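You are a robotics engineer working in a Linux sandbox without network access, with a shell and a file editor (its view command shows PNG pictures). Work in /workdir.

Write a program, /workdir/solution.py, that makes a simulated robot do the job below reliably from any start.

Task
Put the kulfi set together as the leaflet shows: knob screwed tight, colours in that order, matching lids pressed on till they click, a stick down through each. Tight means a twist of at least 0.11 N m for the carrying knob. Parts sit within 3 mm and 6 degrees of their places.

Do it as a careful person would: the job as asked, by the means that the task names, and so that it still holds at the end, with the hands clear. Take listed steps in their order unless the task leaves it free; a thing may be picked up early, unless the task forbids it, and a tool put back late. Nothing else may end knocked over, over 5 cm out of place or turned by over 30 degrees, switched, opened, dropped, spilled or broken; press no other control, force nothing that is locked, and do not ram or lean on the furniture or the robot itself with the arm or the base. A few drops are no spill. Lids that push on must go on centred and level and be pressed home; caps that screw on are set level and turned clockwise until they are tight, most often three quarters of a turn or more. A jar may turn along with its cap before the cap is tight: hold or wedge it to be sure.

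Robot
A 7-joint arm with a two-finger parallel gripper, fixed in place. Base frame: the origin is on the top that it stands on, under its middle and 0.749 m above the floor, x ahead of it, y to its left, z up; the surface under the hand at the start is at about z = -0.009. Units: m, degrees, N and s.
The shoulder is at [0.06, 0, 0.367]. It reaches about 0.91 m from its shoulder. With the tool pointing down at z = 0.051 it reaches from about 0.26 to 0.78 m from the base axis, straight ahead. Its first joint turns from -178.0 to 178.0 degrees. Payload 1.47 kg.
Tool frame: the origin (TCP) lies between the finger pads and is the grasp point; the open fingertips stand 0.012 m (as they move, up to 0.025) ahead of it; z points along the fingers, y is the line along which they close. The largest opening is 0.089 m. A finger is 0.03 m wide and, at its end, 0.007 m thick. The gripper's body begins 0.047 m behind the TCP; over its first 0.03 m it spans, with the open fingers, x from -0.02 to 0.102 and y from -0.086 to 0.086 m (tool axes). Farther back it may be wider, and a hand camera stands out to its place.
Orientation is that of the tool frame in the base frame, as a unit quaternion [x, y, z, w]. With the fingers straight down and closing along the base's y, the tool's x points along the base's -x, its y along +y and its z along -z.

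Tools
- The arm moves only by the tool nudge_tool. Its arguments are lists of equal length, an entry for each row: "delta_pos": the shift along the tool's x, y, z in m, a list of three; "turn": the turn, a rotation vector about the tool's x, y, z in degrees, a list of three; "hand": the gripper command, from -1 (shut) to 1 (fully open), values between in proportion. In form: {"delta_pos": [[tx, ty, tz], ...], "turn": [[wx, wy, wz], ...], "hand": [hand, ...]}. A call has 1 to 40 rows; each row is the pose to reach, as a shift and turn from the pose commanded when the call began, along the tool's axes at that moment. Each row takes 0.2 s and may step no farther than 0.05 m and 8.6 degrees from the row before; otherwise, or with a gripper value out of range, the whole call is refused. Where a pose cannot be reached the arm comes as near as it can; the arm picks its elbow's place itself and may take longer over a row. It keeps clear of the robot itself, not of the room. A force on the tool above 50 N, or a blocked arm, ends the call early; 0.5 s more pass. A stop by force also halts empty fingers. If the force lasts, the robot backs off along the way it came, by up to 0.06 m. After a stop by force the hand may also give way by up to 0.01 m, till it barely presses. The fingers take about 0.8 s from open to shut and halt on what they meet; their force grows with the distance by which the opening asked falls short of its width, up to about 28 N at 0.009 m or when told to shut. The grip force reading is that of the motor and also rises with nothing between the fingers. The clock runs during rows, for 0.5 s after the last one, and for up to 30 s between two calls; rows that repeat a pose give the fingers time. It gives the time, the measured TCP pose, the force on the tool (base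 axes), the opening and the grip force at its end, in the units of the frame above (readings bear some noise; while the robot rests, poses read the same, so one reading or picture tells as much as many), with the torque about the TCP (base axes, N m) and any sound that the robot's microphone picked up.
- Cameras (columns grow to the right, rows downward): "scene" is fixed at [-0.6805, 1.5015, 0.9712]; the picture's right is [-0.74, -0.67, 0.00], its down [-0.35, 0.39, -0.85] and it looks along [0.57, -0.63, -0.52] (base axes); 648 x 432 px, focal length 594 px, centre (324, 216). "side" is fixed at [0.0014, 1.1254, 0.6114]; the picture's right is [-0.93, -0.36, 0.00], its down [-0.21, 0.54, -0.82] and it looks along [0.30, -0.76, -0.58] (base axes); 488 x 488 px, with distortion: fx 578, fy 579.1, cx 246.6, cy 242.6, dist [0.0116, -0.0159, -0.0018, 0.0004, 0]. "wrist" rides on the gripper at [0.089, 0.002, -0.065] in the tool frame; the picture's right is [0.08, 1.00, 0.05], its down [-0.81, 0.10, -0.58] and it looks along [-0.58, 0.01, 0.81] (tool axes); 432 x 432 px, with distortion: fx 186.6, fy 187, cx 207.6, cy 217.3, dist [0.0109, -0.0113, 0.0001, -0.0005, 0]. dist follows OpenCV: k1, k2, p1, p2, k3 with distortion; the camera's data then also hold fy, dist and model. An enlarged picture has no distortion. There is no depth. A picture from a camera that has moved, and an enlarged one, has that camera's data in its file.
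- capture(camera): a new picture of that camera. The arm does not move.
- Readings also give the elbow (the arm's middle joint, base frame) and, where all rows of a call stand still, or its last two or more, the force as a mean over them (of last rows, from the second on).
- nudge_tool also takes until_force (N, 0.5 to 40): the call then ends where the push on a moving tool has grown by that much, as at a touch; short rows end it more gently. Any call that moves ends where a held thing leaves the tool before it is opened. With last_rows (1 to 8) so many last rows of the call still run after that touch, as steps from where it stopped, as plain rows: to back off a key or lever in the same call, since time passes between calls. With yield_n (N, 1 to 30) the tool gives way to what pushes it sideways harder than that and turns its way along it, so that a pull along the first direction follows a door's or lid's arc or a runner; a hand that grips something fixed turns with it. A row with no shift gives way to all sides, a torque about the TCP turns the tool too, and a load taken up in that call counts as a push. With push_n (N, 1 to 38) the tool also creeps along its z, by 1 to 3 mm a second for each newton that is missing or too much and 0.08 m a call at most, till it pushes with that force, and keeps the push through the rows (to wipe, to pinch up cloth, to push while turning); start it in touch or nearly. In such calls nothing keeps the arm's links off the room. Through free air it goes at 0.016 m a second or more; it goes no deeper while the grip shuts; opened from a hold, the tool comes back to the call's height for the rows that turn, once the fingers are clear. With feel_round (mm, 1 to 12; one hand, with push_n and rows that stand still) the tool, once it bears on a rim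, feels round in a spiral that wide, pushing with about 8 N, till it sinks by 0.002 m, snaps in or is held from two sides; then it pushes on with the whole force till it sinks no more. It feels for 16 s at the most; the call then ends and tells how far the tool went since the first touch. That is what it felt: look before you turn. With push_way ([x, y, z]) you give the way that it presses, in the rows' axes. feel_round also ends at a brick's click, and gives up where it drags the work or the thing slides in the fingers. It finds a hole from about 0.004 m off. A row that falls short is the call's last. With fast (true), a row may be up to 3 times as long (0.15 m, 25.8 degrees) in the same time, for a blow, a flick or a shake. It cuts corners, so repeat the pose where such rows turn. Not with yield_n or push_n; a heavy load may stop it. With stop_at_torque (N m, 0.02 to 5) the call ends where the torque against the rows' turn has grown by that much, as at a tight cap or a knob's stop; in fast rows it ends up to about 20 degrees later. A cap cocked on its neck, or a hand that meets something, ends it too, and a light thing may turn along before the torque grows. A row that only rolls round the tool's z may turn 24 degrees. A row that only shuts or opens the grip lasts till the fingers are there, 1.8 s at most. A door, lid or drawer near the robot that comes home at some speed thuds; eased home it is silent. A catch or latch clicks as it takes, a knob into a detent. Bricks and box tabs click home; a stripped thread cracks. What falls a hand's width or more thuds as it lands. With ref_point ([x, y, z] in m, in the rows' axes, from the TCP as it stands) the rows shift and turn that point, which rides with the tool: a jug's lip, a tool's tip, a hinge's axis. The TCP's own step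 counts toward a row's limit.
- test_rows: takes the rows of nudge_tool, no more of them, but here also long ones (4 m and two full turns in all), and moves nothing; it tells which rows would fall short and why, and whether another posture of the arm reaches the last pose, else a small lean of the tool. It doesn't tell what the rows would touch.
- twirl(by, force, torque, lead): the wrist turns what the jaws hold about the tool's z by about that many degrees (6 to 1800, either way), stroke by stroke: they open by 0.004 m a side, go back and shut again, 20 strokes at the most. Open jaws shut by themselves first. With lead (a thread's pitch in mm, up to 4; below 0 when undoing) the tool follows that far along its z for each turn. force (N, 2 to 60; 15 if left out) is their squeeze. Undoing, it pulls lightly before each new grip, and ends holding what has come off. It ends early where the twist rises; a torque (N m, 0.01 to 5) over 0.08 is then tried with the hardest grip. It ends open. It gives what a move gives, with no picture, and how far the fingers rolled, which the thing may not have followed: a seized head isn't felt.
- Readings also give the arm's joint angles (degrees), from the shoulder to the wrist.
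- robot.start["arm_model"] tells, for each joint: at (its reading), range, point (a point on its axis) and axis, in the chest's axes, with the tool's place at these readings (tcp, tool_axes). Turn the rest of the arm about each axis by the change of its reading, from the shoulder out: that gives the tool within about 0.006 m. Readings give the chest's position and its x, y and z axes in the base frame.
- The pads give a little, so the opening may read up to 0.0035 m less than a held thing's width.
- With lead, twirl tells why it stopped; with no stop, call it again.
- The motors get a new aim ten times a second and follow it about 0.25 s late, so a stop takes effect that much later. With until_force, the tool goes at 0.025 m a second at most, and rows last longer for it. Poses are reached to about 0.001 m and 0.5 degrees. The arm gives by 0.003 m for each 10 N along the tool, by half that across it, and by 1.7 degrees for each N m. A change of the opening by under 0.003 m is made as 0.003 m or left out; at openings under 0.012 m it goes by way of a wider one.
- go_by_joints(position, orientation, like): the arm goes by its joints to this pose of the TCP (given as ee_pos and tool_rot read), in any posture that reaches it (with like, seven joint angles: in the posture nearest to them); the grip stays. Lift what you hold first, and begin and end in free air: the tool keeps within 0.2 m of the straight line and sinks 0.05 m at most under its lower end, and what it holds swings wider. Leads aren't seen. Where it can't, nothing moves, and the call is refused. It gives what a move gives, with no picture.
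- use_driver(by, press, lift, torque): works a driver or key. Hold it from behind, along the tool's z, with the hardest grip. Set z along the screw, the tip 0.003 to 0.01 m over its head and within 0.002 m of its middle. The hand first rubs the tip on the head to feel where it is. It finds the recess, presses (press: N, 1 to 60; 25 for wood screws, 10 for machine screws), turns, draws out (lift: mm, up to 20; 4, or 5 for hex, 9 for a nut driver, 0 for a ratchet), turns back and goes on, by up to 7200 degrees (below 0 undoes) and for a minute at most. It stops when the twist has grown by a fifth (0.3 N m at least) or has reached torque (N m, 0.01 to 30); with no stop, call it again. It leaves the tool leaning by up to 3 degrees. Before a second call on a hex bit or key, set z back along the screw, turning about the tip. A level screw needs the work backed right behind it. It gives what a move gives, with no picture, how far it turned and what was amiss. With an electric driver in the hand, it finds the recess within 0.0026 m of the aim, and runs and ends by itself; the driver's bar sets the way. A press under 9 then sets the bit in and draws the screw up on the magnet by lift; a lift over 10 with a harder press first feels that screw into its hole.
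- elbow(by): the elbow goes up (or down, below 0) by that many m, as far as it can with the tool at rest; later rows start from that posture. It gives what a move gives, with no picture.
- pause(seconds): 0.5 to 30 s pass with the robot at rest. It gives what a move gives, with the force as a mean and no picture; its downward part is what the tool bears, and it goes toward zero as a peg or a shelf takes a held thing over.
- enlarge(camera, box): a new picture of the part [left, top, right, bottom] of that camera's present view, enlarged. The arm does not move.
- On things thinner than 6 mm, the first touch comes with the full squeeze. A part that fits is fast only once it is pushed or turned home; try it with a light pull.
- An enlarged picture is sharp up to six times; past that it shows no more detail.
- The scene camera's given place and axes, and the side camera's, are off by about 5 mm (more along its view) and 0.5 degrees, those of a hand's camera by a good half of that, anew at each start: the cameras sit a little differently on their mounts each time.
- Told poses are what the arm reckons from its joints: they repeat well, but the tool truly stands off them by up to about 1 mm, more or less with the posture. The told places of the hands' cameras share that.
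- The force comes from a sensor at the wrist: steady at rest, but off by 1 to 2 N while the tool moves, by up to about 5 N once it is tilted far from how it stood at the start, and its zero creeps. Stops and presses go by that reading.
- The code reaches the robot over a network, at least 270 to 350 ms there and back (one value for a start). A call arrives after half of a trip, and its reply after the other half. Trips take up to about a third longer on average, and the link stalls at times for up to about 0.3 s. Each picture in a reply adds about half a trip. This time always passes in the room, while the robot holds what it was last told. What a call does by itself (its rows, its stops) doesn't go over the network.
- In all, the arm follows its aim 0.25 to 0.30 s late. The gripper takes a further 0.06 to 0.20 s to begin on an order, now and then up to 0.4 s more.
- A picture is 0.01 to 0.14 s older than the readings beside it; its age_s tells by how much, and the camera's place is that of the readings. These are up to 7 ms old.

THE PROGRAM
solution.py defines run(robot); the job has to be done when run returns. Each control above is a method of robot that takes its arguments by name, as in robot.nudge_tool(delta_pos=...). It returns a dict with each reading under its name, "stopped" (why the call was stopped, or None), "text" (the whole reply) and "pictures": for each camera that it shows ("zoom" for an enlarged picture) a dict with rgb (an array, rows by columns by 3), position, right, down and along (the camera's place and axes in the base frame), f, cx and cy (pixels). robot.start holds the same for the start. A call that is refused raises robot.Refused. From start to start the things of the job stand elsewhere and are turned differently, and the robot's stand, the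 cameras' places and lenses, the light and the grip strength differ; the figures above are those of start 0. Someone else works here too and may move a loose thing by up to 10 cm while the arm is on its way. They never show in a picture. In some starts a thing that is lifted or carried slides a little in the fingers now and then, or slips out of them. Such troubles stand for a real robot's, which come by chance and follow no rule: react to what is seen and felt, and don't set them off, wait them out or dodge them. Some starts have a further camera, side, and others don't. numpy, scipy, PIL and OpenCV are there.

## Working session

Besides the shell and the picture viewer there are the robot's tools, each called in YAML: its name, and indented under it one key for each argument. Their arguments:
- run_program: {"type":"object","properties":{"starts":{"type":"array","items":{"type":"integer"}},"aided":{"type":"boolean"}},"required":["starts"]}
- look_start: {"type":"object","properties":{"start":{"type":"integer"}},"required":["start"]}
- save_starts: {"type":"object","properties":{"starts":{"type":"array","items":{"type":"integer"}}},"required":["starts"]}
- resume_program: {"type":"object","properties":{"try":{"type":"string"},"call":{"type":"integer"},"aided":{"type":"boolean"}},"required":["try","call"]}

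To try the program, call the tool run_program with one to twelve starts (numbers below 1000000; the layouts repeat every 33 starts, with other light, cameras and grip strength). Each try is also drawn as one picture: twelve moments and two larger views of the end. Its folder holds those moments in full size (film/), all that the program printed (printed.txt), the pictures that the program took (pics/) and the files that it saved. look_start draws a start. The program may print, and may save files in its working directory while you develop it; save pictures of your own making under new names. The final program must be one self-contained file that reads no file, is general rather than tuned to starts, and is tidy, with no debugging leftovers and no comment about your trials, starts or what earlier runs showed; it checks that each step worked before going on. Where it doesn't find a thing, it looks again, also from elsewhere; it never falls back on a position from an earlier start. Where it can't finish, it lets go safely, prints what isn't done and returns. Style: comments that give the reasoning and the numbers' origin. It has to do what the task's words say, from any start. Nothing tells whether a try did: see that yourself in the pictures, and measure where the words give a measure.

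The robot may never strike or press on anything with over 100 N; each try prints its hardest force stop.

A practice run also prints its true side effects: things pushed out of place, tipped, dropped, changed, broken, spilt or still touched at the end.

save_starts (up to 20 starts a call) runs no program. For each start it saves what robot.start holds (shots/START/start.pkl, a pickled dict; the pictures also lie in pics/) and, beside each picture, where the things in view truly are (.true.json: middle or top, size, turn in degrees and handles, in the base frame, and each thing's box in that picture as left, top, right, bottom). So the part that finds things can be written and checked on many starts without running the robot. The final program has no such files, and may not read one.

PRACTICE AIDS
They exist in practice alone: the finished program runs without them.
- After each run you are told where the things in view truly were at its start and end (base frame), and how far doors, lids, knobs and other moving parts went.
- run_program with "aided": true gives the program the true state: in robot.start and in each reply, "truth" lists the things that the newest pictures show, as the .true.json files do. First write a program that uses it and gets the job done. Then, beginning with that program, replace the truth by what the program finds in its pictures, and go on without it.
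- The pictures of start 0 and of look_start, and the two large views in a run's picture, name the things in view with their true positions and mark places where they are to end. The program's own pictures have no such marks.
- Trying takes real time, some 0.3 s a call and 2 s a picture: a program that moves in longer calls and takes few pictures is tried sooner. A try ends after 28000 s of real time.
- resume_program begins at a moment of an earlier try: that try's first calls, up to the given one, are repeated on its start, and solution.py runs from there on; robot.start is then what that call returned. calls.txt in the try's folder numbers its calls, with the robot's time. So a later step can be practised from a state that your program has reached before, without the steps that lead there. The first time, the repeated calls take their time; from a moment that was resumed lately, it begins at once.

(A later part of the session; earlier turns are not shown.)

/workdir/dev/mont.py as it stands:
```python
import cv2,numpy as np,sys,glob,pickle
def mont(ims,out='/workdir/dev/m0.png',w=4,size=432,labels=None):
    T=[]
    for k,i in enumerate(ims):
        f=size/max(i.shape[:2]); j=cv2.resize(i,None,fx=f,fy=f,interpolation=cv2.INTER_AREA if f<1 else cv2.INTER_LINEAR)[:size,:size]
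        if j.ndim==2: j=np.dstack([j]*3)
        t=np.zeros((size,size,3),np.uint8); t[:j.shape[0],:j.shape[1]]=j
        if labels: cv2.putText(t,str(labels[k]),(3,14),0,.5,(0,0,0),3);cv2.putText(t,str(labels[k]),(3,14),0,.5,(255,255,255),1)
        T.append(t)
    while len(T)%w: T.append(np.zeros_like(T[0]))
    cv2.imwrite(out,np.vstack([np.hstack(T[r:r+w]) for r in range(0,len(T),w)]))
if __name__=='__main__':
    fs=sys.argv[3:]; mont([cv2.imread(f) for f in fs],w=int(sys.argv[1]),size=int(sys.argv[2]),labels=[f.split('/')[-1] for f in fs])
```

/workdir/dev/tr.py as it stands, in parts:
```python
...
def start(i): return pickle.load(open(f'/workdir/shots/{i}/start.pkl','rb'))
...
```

View /workdir/shots/8/pics/000_side.png

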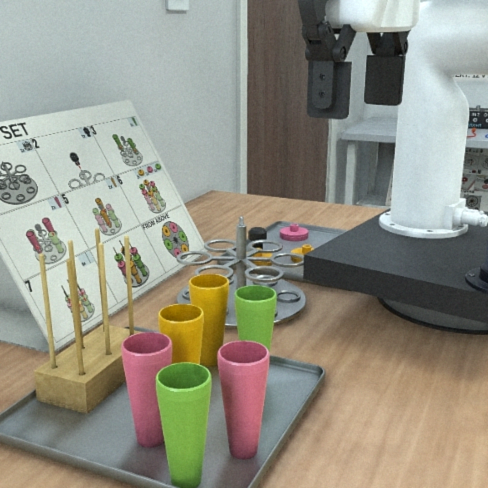

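```bash
cd /workdir && cat > dev/base2.py <<'EOF'
import numpy as np, pickle, time, os, cv2
from scipy.spatial.transform import Rotation as Rot
np.set_printoptions(precision=4,suppress=True,linewidth=200)
def down(yaw):
    c,s=np.cos(np.radians(yaw)),np.sin(np.radians(yaw))
    return np.array([[c,s,0],[s,-c,0],[0,0,-1.]]).T
def tip(g): return 0.025-(0.052-np.sqrt(0.052**2-((g-0.02)/2)**2))
def wrap(a): return (a+180)%360-180
def azim(p): return np.degrees(np.arctan2(p[1],p[0]-.06))
class Arm:
    def __init__(s,robot,gap=.089):
        s.robot=robot; s.take(robot.start); s.sync(); s.gap=gap; s.pics=[]
        P=robot.start.get('pictures') or {}
        s.w=w=P.get('wrist') or robot.capture(camera='wrist')['pictures']['wrist']
        s.cR=s.R.T@np.array([w['right'],w['down'],w['along']]).T; s.cp=s.R.T@(w['position']-s.p)
        s.sc=P.get('scene') or robot.capture(camera='scene')['pictures']['scene']
        s.sd=P.get('side') or robot.capture(camera='side')['pictures']['side']
    def take(s,r):
        s.r=r; s.p=np.array(r['ee_pos']); s.R=Rot.from_quat(r['tool_rot']).as_matrix(); s.q=np.array(r['joint angles']); return r
    def sync(s): s.ap=s.p.copy(); s.aR=s.R.copy()
    def say(s,tag):
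        r=s.r
        extra={k:v for k,v in r.items() if k not in ('t','ee_pos','tool_rot','force','mean force','moment','finger_gap','gripper_force','joint angles','elbow','stopped','text','pictures','chest position','chest axes','truth')}
        print(tag,'t',r['t'],'p',(s.p*1000).round(1),'err',((s.p-s.ap)*1000).round(1),Rot.from_matrix(s.R@s.aR.T).as_rotvec(degrees=True).round(2),'F',r.get('mean force',r['force']),'M',r['moment'],'gap',r['finger_gap'],r['gripper_force'],r['stopped'],extra)
    def go(s,p=None,R=None,step=0.04,gap=None,still=0,ang=8,tag='go',**k):
        p=s.ap if p is None else np.array(p,float); R=s.aR if R is None else R
        if gap is not None: s.gap=gap
        d=s.aR.T@(p-s.ap); w=Rot.from_matrix(s.aR.T@R).as_rotvec(degrees=True)
        n=int(max(1,np.ceil(np.linalg.norm(d)/step),np.ceil(np.linalg.norm(w)/ang)))
        fr=[(i+1)/n for i in range(n)]+[1]*still
        r=s.take(s.robot.nudge_tool(delta_pos=[(d*f).tolist() for f in fr],turn=[(w*f).tolist() for f in fr],hand=[float(np.clip(s.gap/.089*2-1,-1,1))]*len(fr),**k))
        s.ap,s.aR=p,R
        s.say(tag+str(k or ''))
        if r['stopped']: s.sync()
        return r
    def jump(s,p,R):
        az=azim(p); yaw=np.degrees(np.arctan2(R[1,0],R[0,0]))
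        try: r=s.take(s.robot.go_by_joints(position=list(map(float,p)),orientation=Rot.from_matrix(R).as_quat().tolist(),like=[float(az),-10,0,100,0,80,float(wrap(az-yaw))]))
        except s.robot.Refused as e: print('refused',e); return s.go(p,R)
        s.ap,s.aR=np.array(p,float),R; s.say('jump'); print(s.q)
    def zoom(s,X,rad,tag,cam='wrist'):
        if cam=='wrist':
            w=s.w; c=(s.R@s.cR).T@(np.array(X)-s.p-s.R@s.cp)
        else:
            w=s.sc if cam=='scene' else s.sd; c=np.array([w['right'],w['down'],w['along']])@(np.array(X)-w['position'])
        u,v=w['cx']+w['f']*c[0]/c[2],w['cy']+w['f']*c[1]/c[2]; h=max(30,w['f']*rad*np.linalg.norm(c)/c[2]**2)
        try: r=s.robot.enlarge(camera=cam,box=[u-h,v-h,u+h,v+h])
        except s.robot.Refused as e: print('refused',e,u,v,h); return
        s.pics.append(dict(r['pictures']['zoom'],tag=tag,p=s.p,R=s.R,truth=r.get('truth'),cam=cam)); return r.get('truth')
    def cap(s,tag,cam='wrist'):
        r=s.robot.capture(camera=cam)
        s.pics.append(dict(r['pictures'][cam],tag=tag,p=s.p,R=s.R,truth=r.get('truth'),cam=cam)); return r.get('truth')
    def save(s): pickle.dump(s.pics,open('pics.pkl','wb'))
def thing(T,n): return [t for t in T if n in t['name']]
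def show(T,n):
    for t in thing(T or [],n): print('   TRUE',t['name'],t['centre'],t['yaw'],t['tilt'],t['foot_top_z'])
EOF
cat dev/base2.py > solution.py; cat >> solution.py <<'EOF'
def run(robot):
    a=Arm(robot)
    try: work(a,robot)
    finally: a.save()
def work(a,robot):
    s=a.sd; Z=np.array([0,0,1.])
    p=s['position']+s['along']*.45; p[2]=s['position'][2]-.09
    d=s['position']-p; yaw=np.degrees(np.arctan2(d[1],d[0]))
    a.jump([p[0],p[1],.35],down(yaw))
    for y,h in [(0,.089),(0,.056),(0,.03),(0,0.),(90,0.)]:
        a.go(p,down(yaw+y),gap=h,still=4);  a.zoom(a.p+[0,0,.05],.095,'hand','side')
    a.go(p-[0,0,.12],still=3); a.zoom(a.p+[0,0,.1],.16,'hand','side')
    a.go(R=down(yaw),still=3); a.zoom(a.p+[0,0,.1],.16,'hand','side')
    a.go(p)
    S=np.array([.255,.191,-.004]); sc=1.07
    # knob
    K=np.array([.364,-.015,.001]); R=down(azim(K))
    a.jump(K+.25*Z,R); a.go(K+.09*Z,gap=.05,still=3); a.zoom(K+.02*Z,.04,'knob')
    a.go(K+(.021+tip(.033))*Z,step=.02,still=2); a.go(gap=0,still=2); a.zoom(K+.02*Z,.04,'knob held')
    a.go(K+.22*Z,still=3); a.zoom(a.p-.025*Z,.04,'knob held')
    R=down(azim(S)); h=.021+tip(.033)
    a.go(S+.22*Z,R); a.go(S+(.1238*sc+.008+h)*Z,still=3); a.zoom(S+.14*Z,.04,'knob over'); show(a.zoom(S+.14*Z,.05,'knob over','side'),'knob')
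    a.go(a.ap-.03*Z,step=.002,until_force=3); show(a.zoom(S+.14*Z,.05,'knob on','side'),'knob')
    r=a.take(robot.twirl(by=1500,force=15,torque=.16,lead=1.5)); a.sync(); a.say('twirl'); print(r['text'])
    T=a.zoom(S+.12*Z,.06,'knob tight','side'); show(T,'knob'); show(T,'stand')
    a.go(gap=.06,still=2); a.go(a.ap+.1*Z)
EOF
```

```text
(no output)
```

run_program:
  starts: [8]
  aided: true

```text
start 8: the program ran to its end; ended at 120 s after 34 calls; force stops 0; side effects: none; picture: runs/009_start8/film.png
truly, at the start (base frame, m): kulfi stand middle [0.255, 0.191, 0.063], turned -88.0 degrees; green kulfi mould middle [0.063, 0.551, 0.053], turned 15.0 degrees; bamboo stick middle [0.289, 0.431, 0.085], turned -79.0 degrees; pink kulfi mould middle [0.13, 0.525, 0.053], turned -9.0 degrees; bamboo stick middle [0.248, 0.427, 0.085], turned -110.0 degrees; yellow kulfi mould middle [0.147, 0.454, 0.053], turned 11.0 degrees; bamboo stick middle [0.28, 0.478, 0.085], turned -49.0 degrees; green kulfi mould middle [0.114, 0.366, 0.053], turned -65.0 degrees; bamboo stick middle [0.245, 0.468, 0.085], turned -96.0 degrees; pink kulfi mould middle [0.045, 0.487, 0.053], turned -164.0 degrees; bamboo stick middle [0.27, 0.525, 0.085], turned -77.0 degrees; yellow kulfi mould middle [0.178, 0.367, 0.053], turned 142.0 degrees; bamboo stick middle [0.234, 0.518, 0.085], turned -56.0 degrees; carrying knob middle [0.364, -0.015, 0.02], turned 99.0 degrees; green mould lid middle [0.177, 0.034, 0.013], turned 42.0 degrees; pink mould lid middle [0.201, -0.066, 0.013], turned -117.0 degrees
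truly, at the end (base frame, m): kulfi stand middle [0.255, 0.191, 0.063], turned -88.0 degrees; green kulfi mould middle [0.063, 0.551, 0.053], turned 15.0 degrees; bamboo stick middle [0.289, 0.431, 0.085], turned -79.0 degrees; pink kulfi mould middle [0.13, 0.525, 0.053], turned -9.0 degrees; bamboo stick middle [0.248, 0.427, 0.085], turned -110.0 degrees; yellow kulfi mould middle [0.147, 0.454, 0.053], turned 11.0 degrees; bamboo stick middle [0.28, 0.478, 0.085], turned -49.0 degrees; green kulfi mould middle [0.114, 0.366, 0.053], turned -65.0 degrees; bamboo stick middle [0.245, 0.468, 0.085], turned -96.0 degrees; pink kulfi mould middle [0.045, 0.487, 0.053], turned -164.0 degrees; bamboo stick middle [0.27, 0.525, 0.085], turned -77.0 degrees; yellow kulfi mould middle [0.178, 0.367, 0.053], turned 142.0 degrees; bamboo stick middle [0.234, 0.518, 0.085], turned -56.0 degrees; carrying knob middle [0.255, 0.191, 0.139], turned -123.0 degrees; green mould lid middle [0.177, 0.034, 0.013], turned 42.0 degrees; pink mould lid middle [0.201, -0.066, 0.013], turned -117.0 degrees
.14, 0.12, 0.22] M [-0.07, 0.02, 0.0] gap 0.0333 26.8 None {"joints allow a turn about the tool's z of": [230.0, -230.0]}
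go t 40.6 p [363.9 -15.  221.1] err [-0.1  0.   0.1] [ 0.11 -0.   -0.04] F [-0.56, 0.29, 0.03] M [-0.01, -0.02, -0.01] gap 0.0333 27.5 None {"joints allow a turn about the tool's z of": [230.0, -170.0]}
go t 44.4 p [255.1 190.7 216.2] err [ 0.1 -0.3  0.2] [-0.19  0.17  0.01] F [-0.2, 0.3, -0.3] M [-0.05, -0.03, -0.01] gap 0.0333 28.0 None {"joints allow a turn about the tool's z of": [50.0, -220.0]}
go t 46.1 p [255.3 190.7 182.3] err [ 0.3 -0.3  0.2] [-0.04  0.11  0.01] F [0.14, 0.27, -0.55] M [-0.01, -0.04, -0.01] gap 0.0333 28.2 None {"joints allow a turn about the tool's z of": [80.0, -220.0]}
   TRUE carrying knob [0.255, 0.19, 0.156] 147.0 0 [0.137, 0.175]
go{'until_force': 3} t 49.5 p [255.1 191.5 168. ] err [ 0.1  0.5 15.9] [-0.11 -0.04  0.11] F [-1.2, 2.1, -0.5] M [-0.05, -0.03, 0.0] gap 0.0333 27.6 stopped in row 9: the force on the tool changed by as much as was asked; the commanded pose now lies on the row's line, as far along as the tool got {"joints allow a turn about the tool's z of": [100.0, -220.0], 'stopped in row 9': "the force on the tool changed by as much as was asked; the commanded pose now lies on the row's line, as far along as the tool got"}
   TRUE carrying knob [0.255, 0.191, 0.142] 148.0 0 [0.122, 0.161]
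twirl t 115.9 p [255.3 193.  164.6] err [0. 0. 0.] [0. 0. 0.] F [-0.13, 0.1, 0.16] M [-0.02, -0.01, -0.01] gap 0.0486 0.1 None {'fingers rolled': 991.0, 'strokes': 7}
t: 115.9
ee_pos: [0.2553, 0.193, 0.1646]
tool_rot: [0.919, -0.393, -0.005, 0.005]
force: [-0.2, 0.1, 0.2]
mean force: [-0.13, 0.1, 0.16]
moment: [-0.02, -0.01, -0.01]
finger_gap: 0.0486
gripper_force: 0.1
joint angles: [14.4, -22.3, 35.1, 166.2, 22.9, 35.2, 74.5]
elbow: [-0.017, 0.0122, 0.654]
chest position: [0.0001, 0.0001, 0.3669]
chest axes: [[1.0, 0.0, 0.0], [0.0, 1.0, 0.0], [0.0, 0.0, 1.0]]
fingers rolled: 991.0
strokes: 7
   TRUE carrying knob [0.255, 0.191, 0.139] -123.0 0 [0.12, 0.158]
   TRUE kulfi stand [0.255, 0.191, 0.063] -88.0 0 [-0.004, 0.129]
go t 118.0 p [255.3 192.9 164.6] err [ 0.  -0.1  0. ] [0. 0. 0.] F [-0.14, 0.08, 0.06] M [-0.01, -0.06, -0.01] gap 0.0602 0.0 None {"joints allow a turn about the tool's z of": [120.0, -310.0]}
go t 119.5 p [254.1 192.  264.2] err [-1.2 -1.  -0.4] [ 0.06 -0.15  0.  ] F [0.0, -0.1, -0.2] M [0.01, 0.01, -0.01] gap 0.0602 0.2 None {"joints allow a turn about the tool's z of": [80.0, -330.0]}
```

```bash
cd /workdir && cut -c1-200 runs/009_start8/printed.txt | head -24; cat > dev/pk.py <<'EOF'
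import pickle,sys
sys.path.insert(0,'/workdir/dev')
from mont import mont
P=pickle.load(open(sys.argv[1]+'/pics.pkl','rb'))
H=[p for p in P if len(sys.argv)<5 or any(k in p['tag'] for k in sys.argv[4:])]
mont([p['rgb'][...,::-1] for p in H],w=int(sys.argv[2]),size=int(sys.argv[3]),labels=[p['tag'] for p in H])
EOF
python3 dev/pk.py runs/009_start8 4 432
```

```text
jump t 2.0 p [-18. 585. 350.] err [-0.   0.4  0. ] [ 0.   0.  -0.2] F [0.2, 0.1, 0.2] M [-0.02, 0.03, 0.0] gap 0.089 0.1 None {}
[ 95.4  23.1   2.9  82.8  -1.2  74.1 -26.8]
go t 4.0 p [-18.  584.5 298.6] err [-0.  -0.1  0.1] [ 0.1  -0.05 -0.1 ] F [-0.06, 0.03, -0.07] M [-0.01, 0.02, 0.0] gap 0.089 0.1 None {"joints allow a turn about the tool's z of": [190.0, -160.0]}
refused -62.78841081605182 is not a number from 0 to 488 234.8291328392947 89.87961939481221 152.66803021086403
go t 6.7 p [-18.  584.5 298.6] err [-0.  -0.1  0.1] [ 0.1  -0.05 -0.1 ] F [-0.05, -0.13, 0.1] M [0.0, 0.0, 0.0] gap 0.056 0.1 None {"joints allow a turn about the tool's z of": [190.0, -160.0]}
refused -62.78841081605182 is not a number from 0 to 488 234.8291328392947 89.87961939481221 152.66803021086403
go t 9.2 p [-18.  584.5 298.6] err [-0.  -0.1  0.1] [ 0.1  -0.05 -0.1 ] F [-0.05, -0.12, 0.11] M [0.01, -0.01, 0.0] gap 0.0301 0.2 None {"joints allow a turn about the tool's z of": [190.0, -160.0]}
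refused -62.78841081605182 is not a number from 0 to 488 234.8291328392947 89.87961939481221 152.66803021086403
go t 11.9 p [-18.  584.5 298.6] err [-0.  -0.1  0.1] [ 0.1  -0.05 -0.1 ] F [-0.08, -0.11, 0.08] M [0.04, 0.03, -0.01] gap 0.0 22.7 None {"joints allow a turn about the tool's z of": [190.0, -160.0]}
refused -62.78841081605182 is not a number from 0 to 488 234.8291328392947 89.87961939481221 152.66803021086403
go t 16.3 p [-17.6 584.4 298.3] err [ 0.4 -0.2 -0.2] [ 0.22  0.07 -0.16] F [-0.04, -0.08, -0.11] M [0.01, 0.01, -0.01] gap 0.0 22.5 None {"joints allow a turn about the tool's z of": [280.0, -70.0]}
refused -62.19199008180544 is not a number from 0 to 488 234.40929859077568 90.31250578574551 152.50449586755096
go t 18.7 p [-18.2 584.5 178.4] err [-0.2 -0.1 -0.1] [ 0.18  0.18 -0.16] F [-0.07, 0.33, -0.3] M [0.0, 0.04, 0.01] gap 0.0 23.1 None {"joints allow a turn about the tool's z of": [170.0, -90.0]}
refused -3.9888946489041075 is not a number from 0 to 488 235.06582122918022 196.72817145182967 239.05471587808432
go t 22.9 p [-18.1 584.6 178.4] err [-0.1  0.  -0.1] [ 0.11  0.2  -0.05] F [0.07, -0.01, 0.04] M [0.02, 0.0, -0.01] gap 0.0 22.3 None {"joints allow a turn about the tool's z of": [80.0, -180.0]}
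refused -4.2087383599324255 is not a number from 0 to 488 234.85786645244545 196.73692148433102 239.06660481237788
go t 25.5 p [-17.9 584.6 296.8] err [ 0.1  0.  -1.7] [ 0.05  0.1  -0.05] F [0.1, 0.3, -0.2] M [-0.05, 0.02, 0.0] gap 0.0 22.5 None {"joints allow a turn about the tool's z of": [150.0, -160.0]}
jump t 30.2 p [364.1 -14.4 250.8] err [ 0.1  0.6 -0.2] [-0.11  0.12 -0.04] F [0.1, 0.0, 0.0] M [0.01, 0.03, 0.0] gap 0.0 23.1 None {}
[-48.7 -37.6  45.2 154.3  30.4  58.2 -24.6]
go t 33.0 p [363.8 -14.7  91.3] err [-0.2  0.3  0.3] [-0.11  0.23 -0.04] F [-0.05, 0.05, -0.03] M [-0.03, -0.03, 0.0] gap 0.0499 0.0 None {"joints allow a turn about the tool's z of": [170.0, -230.0]}
go t 35.3 p [364.2 -14.8  46.4] err [ 0.2  0.2 -0.2] [-0.11  0.23 -0.04] F [0.01, 0.06, -0.12] M [0.0, -0.04, 0.0] gap 0.0499 0.0 None {"joints allow a turn about the tool's z of": [230.0, -230.0]}
go t 37.2 p [364.1 -14.7  46.4] err [ 0.1  0.3 -0.2] [-0.11  0.23 -0.04] F [-0.14, 0.12, 0.22] M [-0.07, 0.02, 0.0] gap 0.0333 26.8 None {"joints allow a turn about the tool's z of": [230.0, -230.0]}
go t 40.6 p [363.9 -15.  221.1] err [-0.1  0.   0.1] [ 0.11 -0.   -0.04] F [-0.56, 0.29, 0.03] M [-0.01, -0.02, -0.01] gap 0.0333 27.5 None {"joints allow a turn about the tool's z of": [230.0, -170.0
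go t 44.4 p [255.1 190.7 216.2] err [ 0.1 -0.3  0.2] [-0.19  0.17  0.01] F [-0.2, 0.3, -0.3] M [-0.05, -0.03, -0.01] gap 0.0333 28.0 None {"joints allow a turn about the tool's z of": [50.0, -220.0]}
```

View /workdir/dev/m0.png

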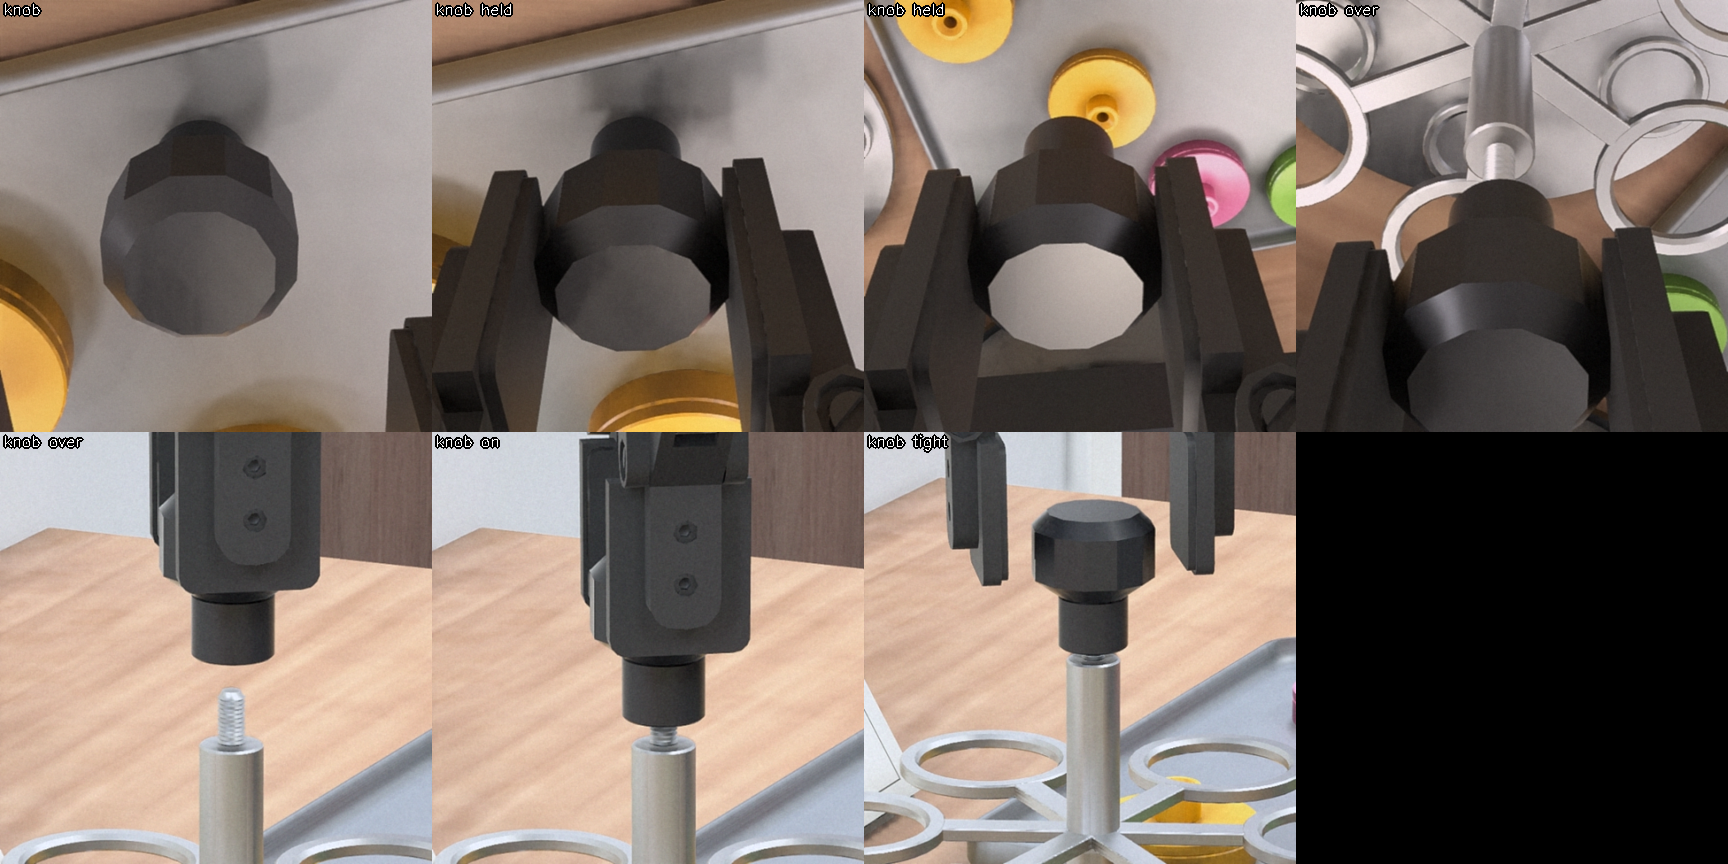

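```bash
cd /workdir && tail -8 runs/009_start8/calls.txt | cut -c1-150; python3 - <<'EOF'
s=open('dev/base2.py').read()
s=s.replace("        try: r=s.robot.enlarge","        H,W=w['rgb'].shape[:2]; h=min(h,H/2-1); u=np.clip(u,h,W-h); v=np.clip(v,h,H-h)\n        try: r=s.robot.enlarge")
s=s.replace("'chest axes','truth')}","'chest axes','truth') and not k.startswith(('joints allow','stopped in'))}")
s=s.replace("r['stopped'],extra)","(r['stopped'] or '')[:90],extra or '')")
open('dev/base2.py','w').write(s)
EOF
cat dev/base2.py > solution.py; cat >> solution.py <<'EOF'
def run(robot):
    a=Arm(robot,.06)
    try: work(a,robot)
    finally: a.save()
def roll(a,deg,dz=0,step=20,**k):
    n=int(np.ceil(abs(deg)/step)); h=a.gap/.089*2-1
    r=a.take(a.robot.nudge_tool(delta_pos=[[0,0,dz*(i+1)/n] for i in range(n)],turn=[[0,0,deg*(i+1)/n] for i in range(n)],hand=[h]*n,**k))
    a.ap=a.ap+a.aR[:,2]*dz; a.aR=a.aR@Rot.from_euler('z',deg,degrees=True).as_matrix(); a.say('roll'); print(a.q)
    if r['stopped']: a.sync()
    return r['stopped']
def work(a,robot):
    s=a.sd; Z=np.array([0,0,1.])
    S=np.array([.255,.191,-.004]); sc=1.07
    p=np.array([.1,.42,.2]); d=s['position']-p; yaw=np.degrees(np.arctan2(d[1],d[0]))
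    a.jump(p+.05*Z,down(yaw))
    for y,h in [(0,.089),(0,.056),(0,.03),(0,0.),(-90,0.)]:
        a.go(p,down(yaw+y),gap=h,still=4);  a.zoom(a.p+[0,0,.055],.095,'hand','side')
    a.go(p-[0,0,.06],still=3); a.zoom(a.p+[0,0,.1],.16,'hand','side')
    a.go(R=down(yaw),still=3); a.zoom(a.p+[0,0,.1],.16,'hand','side')
    a.go(p+.05*Z,gap=.046)
    a.jump(S+.25*Z,down(azim(S)+90))
    a.go([.255,.1915,.1655],still=2)
    for i in range(12):
        a.go(gap=0)
        if roll(a,180,.0005,stop_at_torque=.06): break
        a.go(gap=.046)
        roll(a,-180)
    T=a.zoom(S+.12*Z,.06,'knob tight','side'); show(T,'knob'); show(T,'stand')
    for i in range(6):
        roll(a,5,0,2.5); a.go(still=2)
    T=a.zoom(S+.12*Z,.06,'knob tight','side'); show(T,'knob'); show(T,'stand')
EOF
```

```text
20 46.4 s enlarge
21 46.9 s enlarge
22 49.5 s nudge_tool
23 49.8 s enlarge
24 115.9 s twirl
25 116.2 s enlarge
26 118.0 s nudge_tool
27 119.5 s nudge_tool
```

resume_program:
  try: "009_start8"
  call: 34
  aided: true

```text
refused: call: 1 to 27 in that try
```

resume_program:
  try: "009_start8"
  call: 27
  aided: true

```text
start 8: the program ran to its end; ended at 231 s after 61 calls; force stops 0; side effects: kulfi knob is still touched; picture: runs/010_start8/film.png
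truly, at the start (base frame, m): kulfi stand middle [0.255, 0.191, 0.063], turned -88.0 degrees; green kulfi mould middle [0.063, 0.551, 0.053], turned 15.0 degrees; bamboo stick middle [0.289, 0.431, 0.085], turned -79.0 degrees; pink kulfi mould middle [0.13, 0.525, 0.053], turned -9.0 degrees; bamboo stick middle [0.248, 0.427, 0.085], turned -110.0 degrees; yellow kulfi mould middle [0.147, 0.454, 0.053], turned 11.0 degrees; bamboo stick middle [0.28, 0.478, 0.085], turned -49.0 degrees; green kulfi mould middle [0.114, 0.366, 0.053], turned -65.0 degrees; bamboo stick middle [0.245, 0.468, 0.085], turned -96.0 degrees; pink kulfi mould middle [0.045, 0.487, 0.053], turned -164.0 degrees; bamboo stick middle [0.27, 0.525, 0.085], turned -77.0 degrees; yellow kulfi mould middle [0.178, 0.367, 0.053], turned 142.0 degrees; bamboo stick middle [0.234, 0.518, 0.085], turned -56.0 degrees; carrying knob middle [0.364, -0.015, 0.02], turned 99.0 degrees; green mould lid middle [0.177, 0.034, 0.013], turned 42.0 degrees; pink mould lid middle [0.201, -0.066, 0.013], turned -117.0 degrees
truly, at the end (base frame, m): kulfi stand middle [0.255, 0.191, 0.063], turned -88.0 degrees; green kulfi mould middle [0.063, 0.551, 0.053], turned 15.0 degrees; bamboo stick middle [0.289, 0.431, 0.085], turned -79.0 degrees; pink kulfi mould middle [0.13, 0.525, 0.053], turned -9.0 degrees; bamboo stick middle [0.248, 0.427, 0.085], turned -110.0 degrees; yellow kulfi mould middle [0.147, 0.454, 0.053], turned 11.0 degrees; bamboo stick middle [0.28, 0.478, 0.085], turned -49.0 degrees; green kulfi mould middle [0.114, 0.366, 0.053], turned -65.0 degrees; bamboo stick middle [0.245, 0.468, 0.085], turned -96.0 degrees; pink kulfi mould middle [0.045, 0.487, 0.053], turned -164.0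 degrees; bamboo stick middle [0.27, 0.525, 0.085], turned -77.0 degrees; yellow kulfi mould middle [0.178, 0.367, 0.053], turned 142.0 degrees; bamboo stick middle [0.234, 0.518, 0.085], turned -56.0 degrees; carrying knob middle [0.255, 0.191, 0.135], turned 126.0 degrees; green mould lid middle [0.177, 0.034, 0.013], turned 42.0 degrees; pink mould lid middle [0.201, -0.066, 0.013], turned -117.0 degrees
5.  191.8 162.2] err [ 0.   0.3 -0.3] [-0.11  0.04  0.05] F [-0.1, 0.07, 0.29] M [-0.01, -0.01, 0.0] gap 0.0333 28.1  
roll t 213.2 p [255.2 191.5 161.9] err [ 0.2  0.  -0.1] [ 0.28  0.02 84.49] F [-0.3, -0.6, 0.2] M [0.04, -0.04, -0.07] gap 0.0326 28.0 stopped in row 7: the torque grew by the amount asked; the commanded pose is now the measu 
[  0.1 -27.6  52.3 165.9  37.1  37.9 -20.8]
   TRUE carrying knob [0.255, 0.191, 0.135] 144.0 0 [0.116, 0.154]
   TRUE kulfi stand [0.255, 0.191, 0.063] -88.0 0 [-0.004, 0.129]
roll t 214.9 p [255.2 191.5 161.9] err [0. 0. 0.] [ 0.01 -0.01  0.29] F [0.1, -0.6, 0.3] M [0.03, -0.05, 0.12] gap 0.0326 28.4  
[ -1.5 -28.6  54.2 165.8  38.8  38.6 -17.3]
go t 216.4 p [255.2 191.5 161.9] err [0. 0. 0.] [ 0.01 -0.01  0.29] F [-0.11, -0.48, 0.28] M [0.04, -0.02, 0.1] gap 0.0326 28.1  
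roll t 217.6 p [255.2 191.5 161.9] err [0. 0. 0.] [ 0.02 -0.02  0.65] F [-0.7, -0.2, 0.2] M [0.04, -0.03, 0.16] gap 0.0326 27.9  
[ -2.2 -29.   55.  165.7  39.6  38.9 -13. ]
go t 219.0 p [255.2 191.5 161.9] err [0. 0. 0.] [ 0.02 -0.02  0.65] F [-0.21, -0.4, 0.13] M [0.06, -0.02, 0.15] gap 0.0326 27.5  
roll t 220.3 p [255.2 191.5 161.9] err [0. 0. 0.] [ 0.05 -0.14  0.47] F [-0.2, -0.6, 0.2] M [0.03, -0.01, 0.17] gap 0.0326 27.9  
[ -2.9 -29.5  55.8 165.6  40.3  39.2  -8.6]
go t 221.8 p [255.2 191.5 161.9] err [0. 0. 0.] [ 0.05 -0.14  0.47] F [-0.23, -0.49, 0.05] M [0.02, 0.0, 0.14] gap 0.0326 27.6  
roll t 223.0 p [255.2 191.5 161.9] err [0. 0. 0.] [-0.06 -0.17  1.14] F [0.4, -1.0, -0.1] M [0.05, 0.01, 0.57] gap 0.0333 28.1  
[ -3.4 -29.9  56.6 165.6  41.   39.5  -4.6]
go t 224.5 p [255.2 191.5 161.9] err [0. 0. 0.] [-0.06 -0.17  1.14] F [0.34, -0.82, 0.03] M [0.01, -0.04, 0.56] gap 0.0333 28.2  
roll t 225.8 p [255.1 191.5 161.8] err [-0.1  0.  -0.1] [-0.16 -0.3   1.62] F [0.4, -0.4, -0.1] M [-0.02, -0.03, 0.66] gap 0.0336 28.0  
[ -4.1 -30.3  57.4 165.5  41.6  39.8  -0.4]
go t 227.3 p [255.2 191.5 161.8] err [ 0.   0.  -0.1] [-0.05 -0.29  1.39] F [0.22, -0.75, 0.15] M [0.06, -0.04, 0.64] gap 0.0336 28.5  
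roll t 228.6 p [255.2 191.5 161.8] err [ 0.   0.  -0.1] [-0.06 -0.18  1.08] F [0.5, -0.4, 0.5] M [0.0, -0.09, 0.55] gap 0.0339 27.5  
[ -4.9 -30.8  58.2 165.4  42.5  40.3   4.3]
go t 230.0 p [255.2 191.5 161.8] err [ 0.   0.  -0.1] [ 0.05 -0.17  1.08] F [0.64, -0.69, 0.19] M [0.02, -0.03, 0.48] gap 0.0339 27.7  
   TRUE carrying knob [0.255, 0.191, 0.135] 126.0 0 [0.116, 0.154]
   TRUE kulfi stand [0.255, 0.191, 0.063] -88.0 0 [-0.004, 0.129]
```

```bash
cd /workdir && grep -A1 roll runs/010_start8/printed.txt | cut -c1-170 | head -36; python3 dev/pk.py runs/010_start8 4 480
```

```text
roll t 157.5 p [255.2 191.  164.9] err [ 0.2 -0.5 -0.1] [-0.15 -0.06 -0.05] F [0.5, -0.2, 0.3] M [-0.07, 0.0, 0.01] gap 0.0333 27.8  
[-13.6 -41.   67.7 163.8  53.2  49.   52.4]
--
roll t 161.7 p [254.9 191.1 164.5] err [-0.1 -0.4 -0.5] [0.   0.   0.31] F [0.1, -0.2, 0.2] M [0.03, 0.02, 0.0] gap 0.0461 0.2  
[  15.2  -23.1   34.6  167.    23.1   34.5 -106.4]
--
roll t 166.6 p [254.8 191.5 164. ] err [-0.2  0.  -0.5] [ 0.    0.   -0.05] F [-0.1, -0.1, 0.0] M [-0.02, 0.04, -0.01] gap 0.0333 27.7  
[-13.4 -40.5  67.6 163.8  53.2  48.6  52.3]
--
roll t 170.9 p [254.7 191.3 164.3] err [-0.3 -0.2 -0.2] [-0.19 -0.17  0.05] F [0.0, 0.1, 0.1] M [-0.02, 0.0, 0.0] gap 0.0461 0.0  
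[  16.4  -22.8   33.4  167.1   21.9   34.2 -105.2]
--
roll t 175.8 p [255.  191.2 163.8] err [ 0.  -0.3 -0.2] [ 0.26  0.02 -0.05] F [-0.7, -0.7, 0.1] M [0.05, -0.05, -0.03] gap 0.0333 27.2  
[-13.4 -40.4  67.5 163.9  53.4  48.4  52. ]
--
roll t 179.8 p [255.2 191.3 163.8] err [ 0.2 -0.2 -0.2] [-0.11  0.04  0.16] F [0.4, -0.1, 0.1] M [0.01, 0.05, -0.01] gap 0.0461 0.1  
[  15.9  -22.5   33.8  167.    22.1   34.2 -105.6]
--
roll t 184.0 p [254.9 191.4 163.3] err [-0.1 -0.1 -0.2] [ 0.15  0.06 -0.2 ] F [-0.7, -0.3, 0.9] M [-0.03, -0.02, 0.02] gap 0.0333 27.9  
[-13.5 -40.2  67.6 164.   53.4  48.3  52.2]
--
roll t 187.9 p [254.5 191.5 163.5] err [-0.5  0.   0. ] [-0.11  0.04  0.42] F [-0.2, -0.4, 0.0] M [0.05, -0.02, -0.01] gap 0.0461 0.1  
[  15.2  -22.8   34.7  167.1   22.9   34.2 -106.2]
--
roll t 193.8 p [255.  191.3 162.9] err [ 0.  -0.2 -0.1] [ 0.11 -0.04 -0.05] F [-0.4, -0.9, 0.4] M [0.03, 0.01, 0.01] gap 0.0333 28.5  
[-13.5 -40.   67.7 164.   53.3  48.   52.2]
--
roll t 198.0 p [254.9 191.4 162.7] err [-0.1 -0.1 -0.3] [-0.21  0.09 -0.05] F [-0.3, 0.1, -0.1] M [0.0, -0.03, -0.01] gap 0.0461 0.0  
[  15.5  -22.3   34.3  167.    22.3   33.9 -105.5]
--
roll t 204.2 p [254.8 191.5 162.1] err [-0.2  0.  -0.4] [ 0.21 -0.09 -0.05] F [0.8, 0.3, 0.3] M [0.05, -0.02, -0.03] gap 0.0333 28.4  
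[-13.3 -39.7  67.8 164.1  53.4  47.6  52.3]
--
roll t 209.2 p [255.2 191.8 162.5] err [0.2 0.3 0. ] [-0.04 -0.11  0.2 ] F [-0.1, -0.1, -0.2] M [0.01, -0.02, 0.0] gap 0.0461 0.1  
[  16.3  -22.1   33.5  167.1   21.8   33.6 -105.3]
--
```

View /workdir/dev/m0.png

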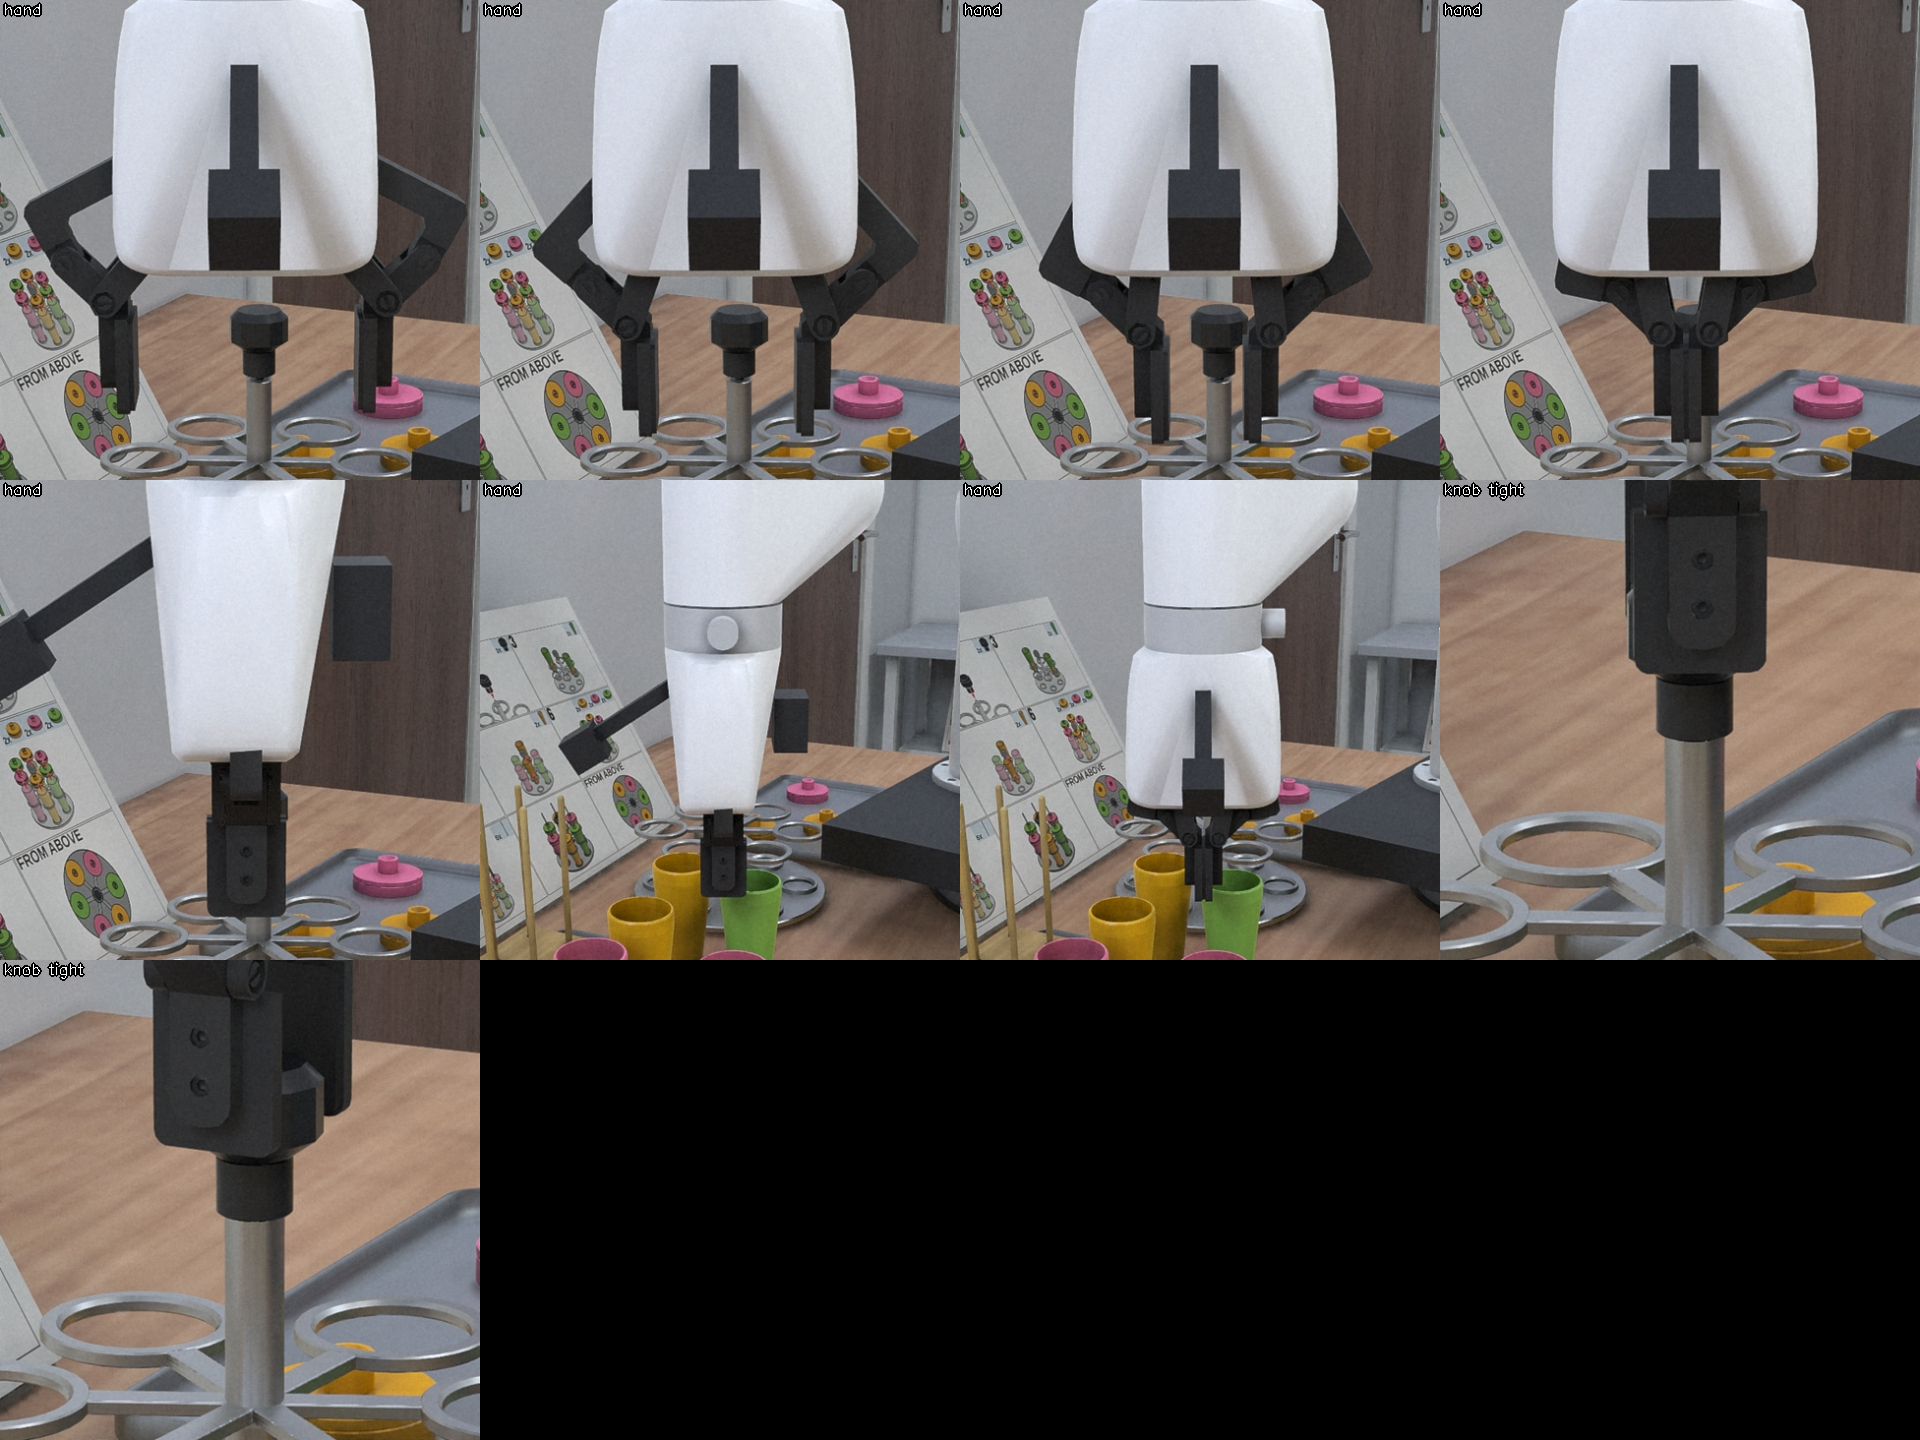

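```bash
cd /workdir && tail -3 runs/010_start8/calls.txt; cat dev/base2.py > solution.py; cat >> solution.py <<'EOF'
def run(robot):
    a=Arm(robot,0)
    try: work(a,robot)
    finally: a.save()
def near(T,n,p):
    t=min(thing(T,n),key=lambda t:np.linalg.norm(np.array(t['centre'][:2])-p[:2]),default=None); show([t] if t else [],n)
def work(a,robot):
    s=a.sd; Z=np.array([0,0,1.])
    S=np.array([.255,.1914,-.004]); sc=1.07
    a.go(gap=.06); a.go(a.ap+.1*Z)
    ang=-88+180; C=S+.0643*sc*np.array([np.cos(np.radians(ang)),np.sin(np.radians(ang)),0])
    M=np.array([.045,.487,0.]); R=down(azim(M)+45)
    a.jump(M+.28*Z,R); a.go(M+.17*Z,still=3); a.zoom(M+.06*Z,.07,'mould')
    h=.105-.013+tip(.047)
    a.go(M+h*Z,step=.02,still=1); a.go(gap=.043,still=2); near(a.zoom(M+.06*Z,.07,'mould held'),'kulfi mould',M)
    a.go(M+.29*Z); R=down(ang); a.jump(C+.29*Z,R); a.go(C+(h+.078)*Z,still=3); near(a.zoom(C+.12*Z,.08,'mould over'),'kulfi mould',C)
    a.go(C+(h+.02)*Z,step=.01,until_force=4); a.go(C+h*Z,step=.002,until_force=3); a.go(still=2)
    near(a.zoom(C+.06*Z,.08,'mould in','side'),'kulfi mould',C)
    a.go(gap=.056); a.go(C+.17*Z,still=3); near(a.zoom(C+.07*Z,.08,'mould in'),'kulfi mould',C)
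    a.go(C+.25*Z,gap=.03)
    L=np.array([.201,-.066,.001]); R=down(azim(L)); a.jump(L+.25*Z,R); a.go(L+.07*Z,still=3); a.zoom(L+.012*Z,.045,'lid')
    h=.011*sc+.001+tip(.015)
    a.go(L+h*Z,step=.01,until_force=3); a.go(gap=0,still=2); near(a.zoom(L+.012*Z,.045,'lid held'),'lid',L)
    a.go(L+.23*Z); R=down(ang); a.jump(C+.23*Z,R); a.go(C+(.115+h+.008)*Z,still=3); near(a.zoom(C+.12*Z,.05,'lid over'),'lid',C); a.zoom(C+.12*Z,.04,'lid over','side')
    a.go(a.ap-.03*Z,step=.002,until_force=3); near(a.zoom(C+.12*Z,.04,'lid touch','side'),'lid',C)
    for i in range(14):
        r=a.go(a.ap-.001*Z,still=1)
        if r['force'][2]>38: break
    near(a.zoom(C+.12*Z,.04,'lid pressed','side'),'lid',C)
    a.go([a.ap[0],a.ap[1],a.p[2]+.001],still=1)
    a.go(gap=.03); a.go(C+.18*Z,still=3); near(a.zoom(C+.12*Z,.05,'lid on'),'lid',C)
    a.go(C+.26*Z,gap=.018)
    K=np.array([.234,.518,.005]); R=down(10); a.jump(K+.26*Z,R)
    for y in (10,100):
        a.go(K+.21*Z,down(y),still=3); a.zoom(K+.1*Z,.09,'stick')
EOF
```

```text
86 228.6 s nudge_tool
87 230.0 s nudge_tool
88 230.3 s enlarge
```

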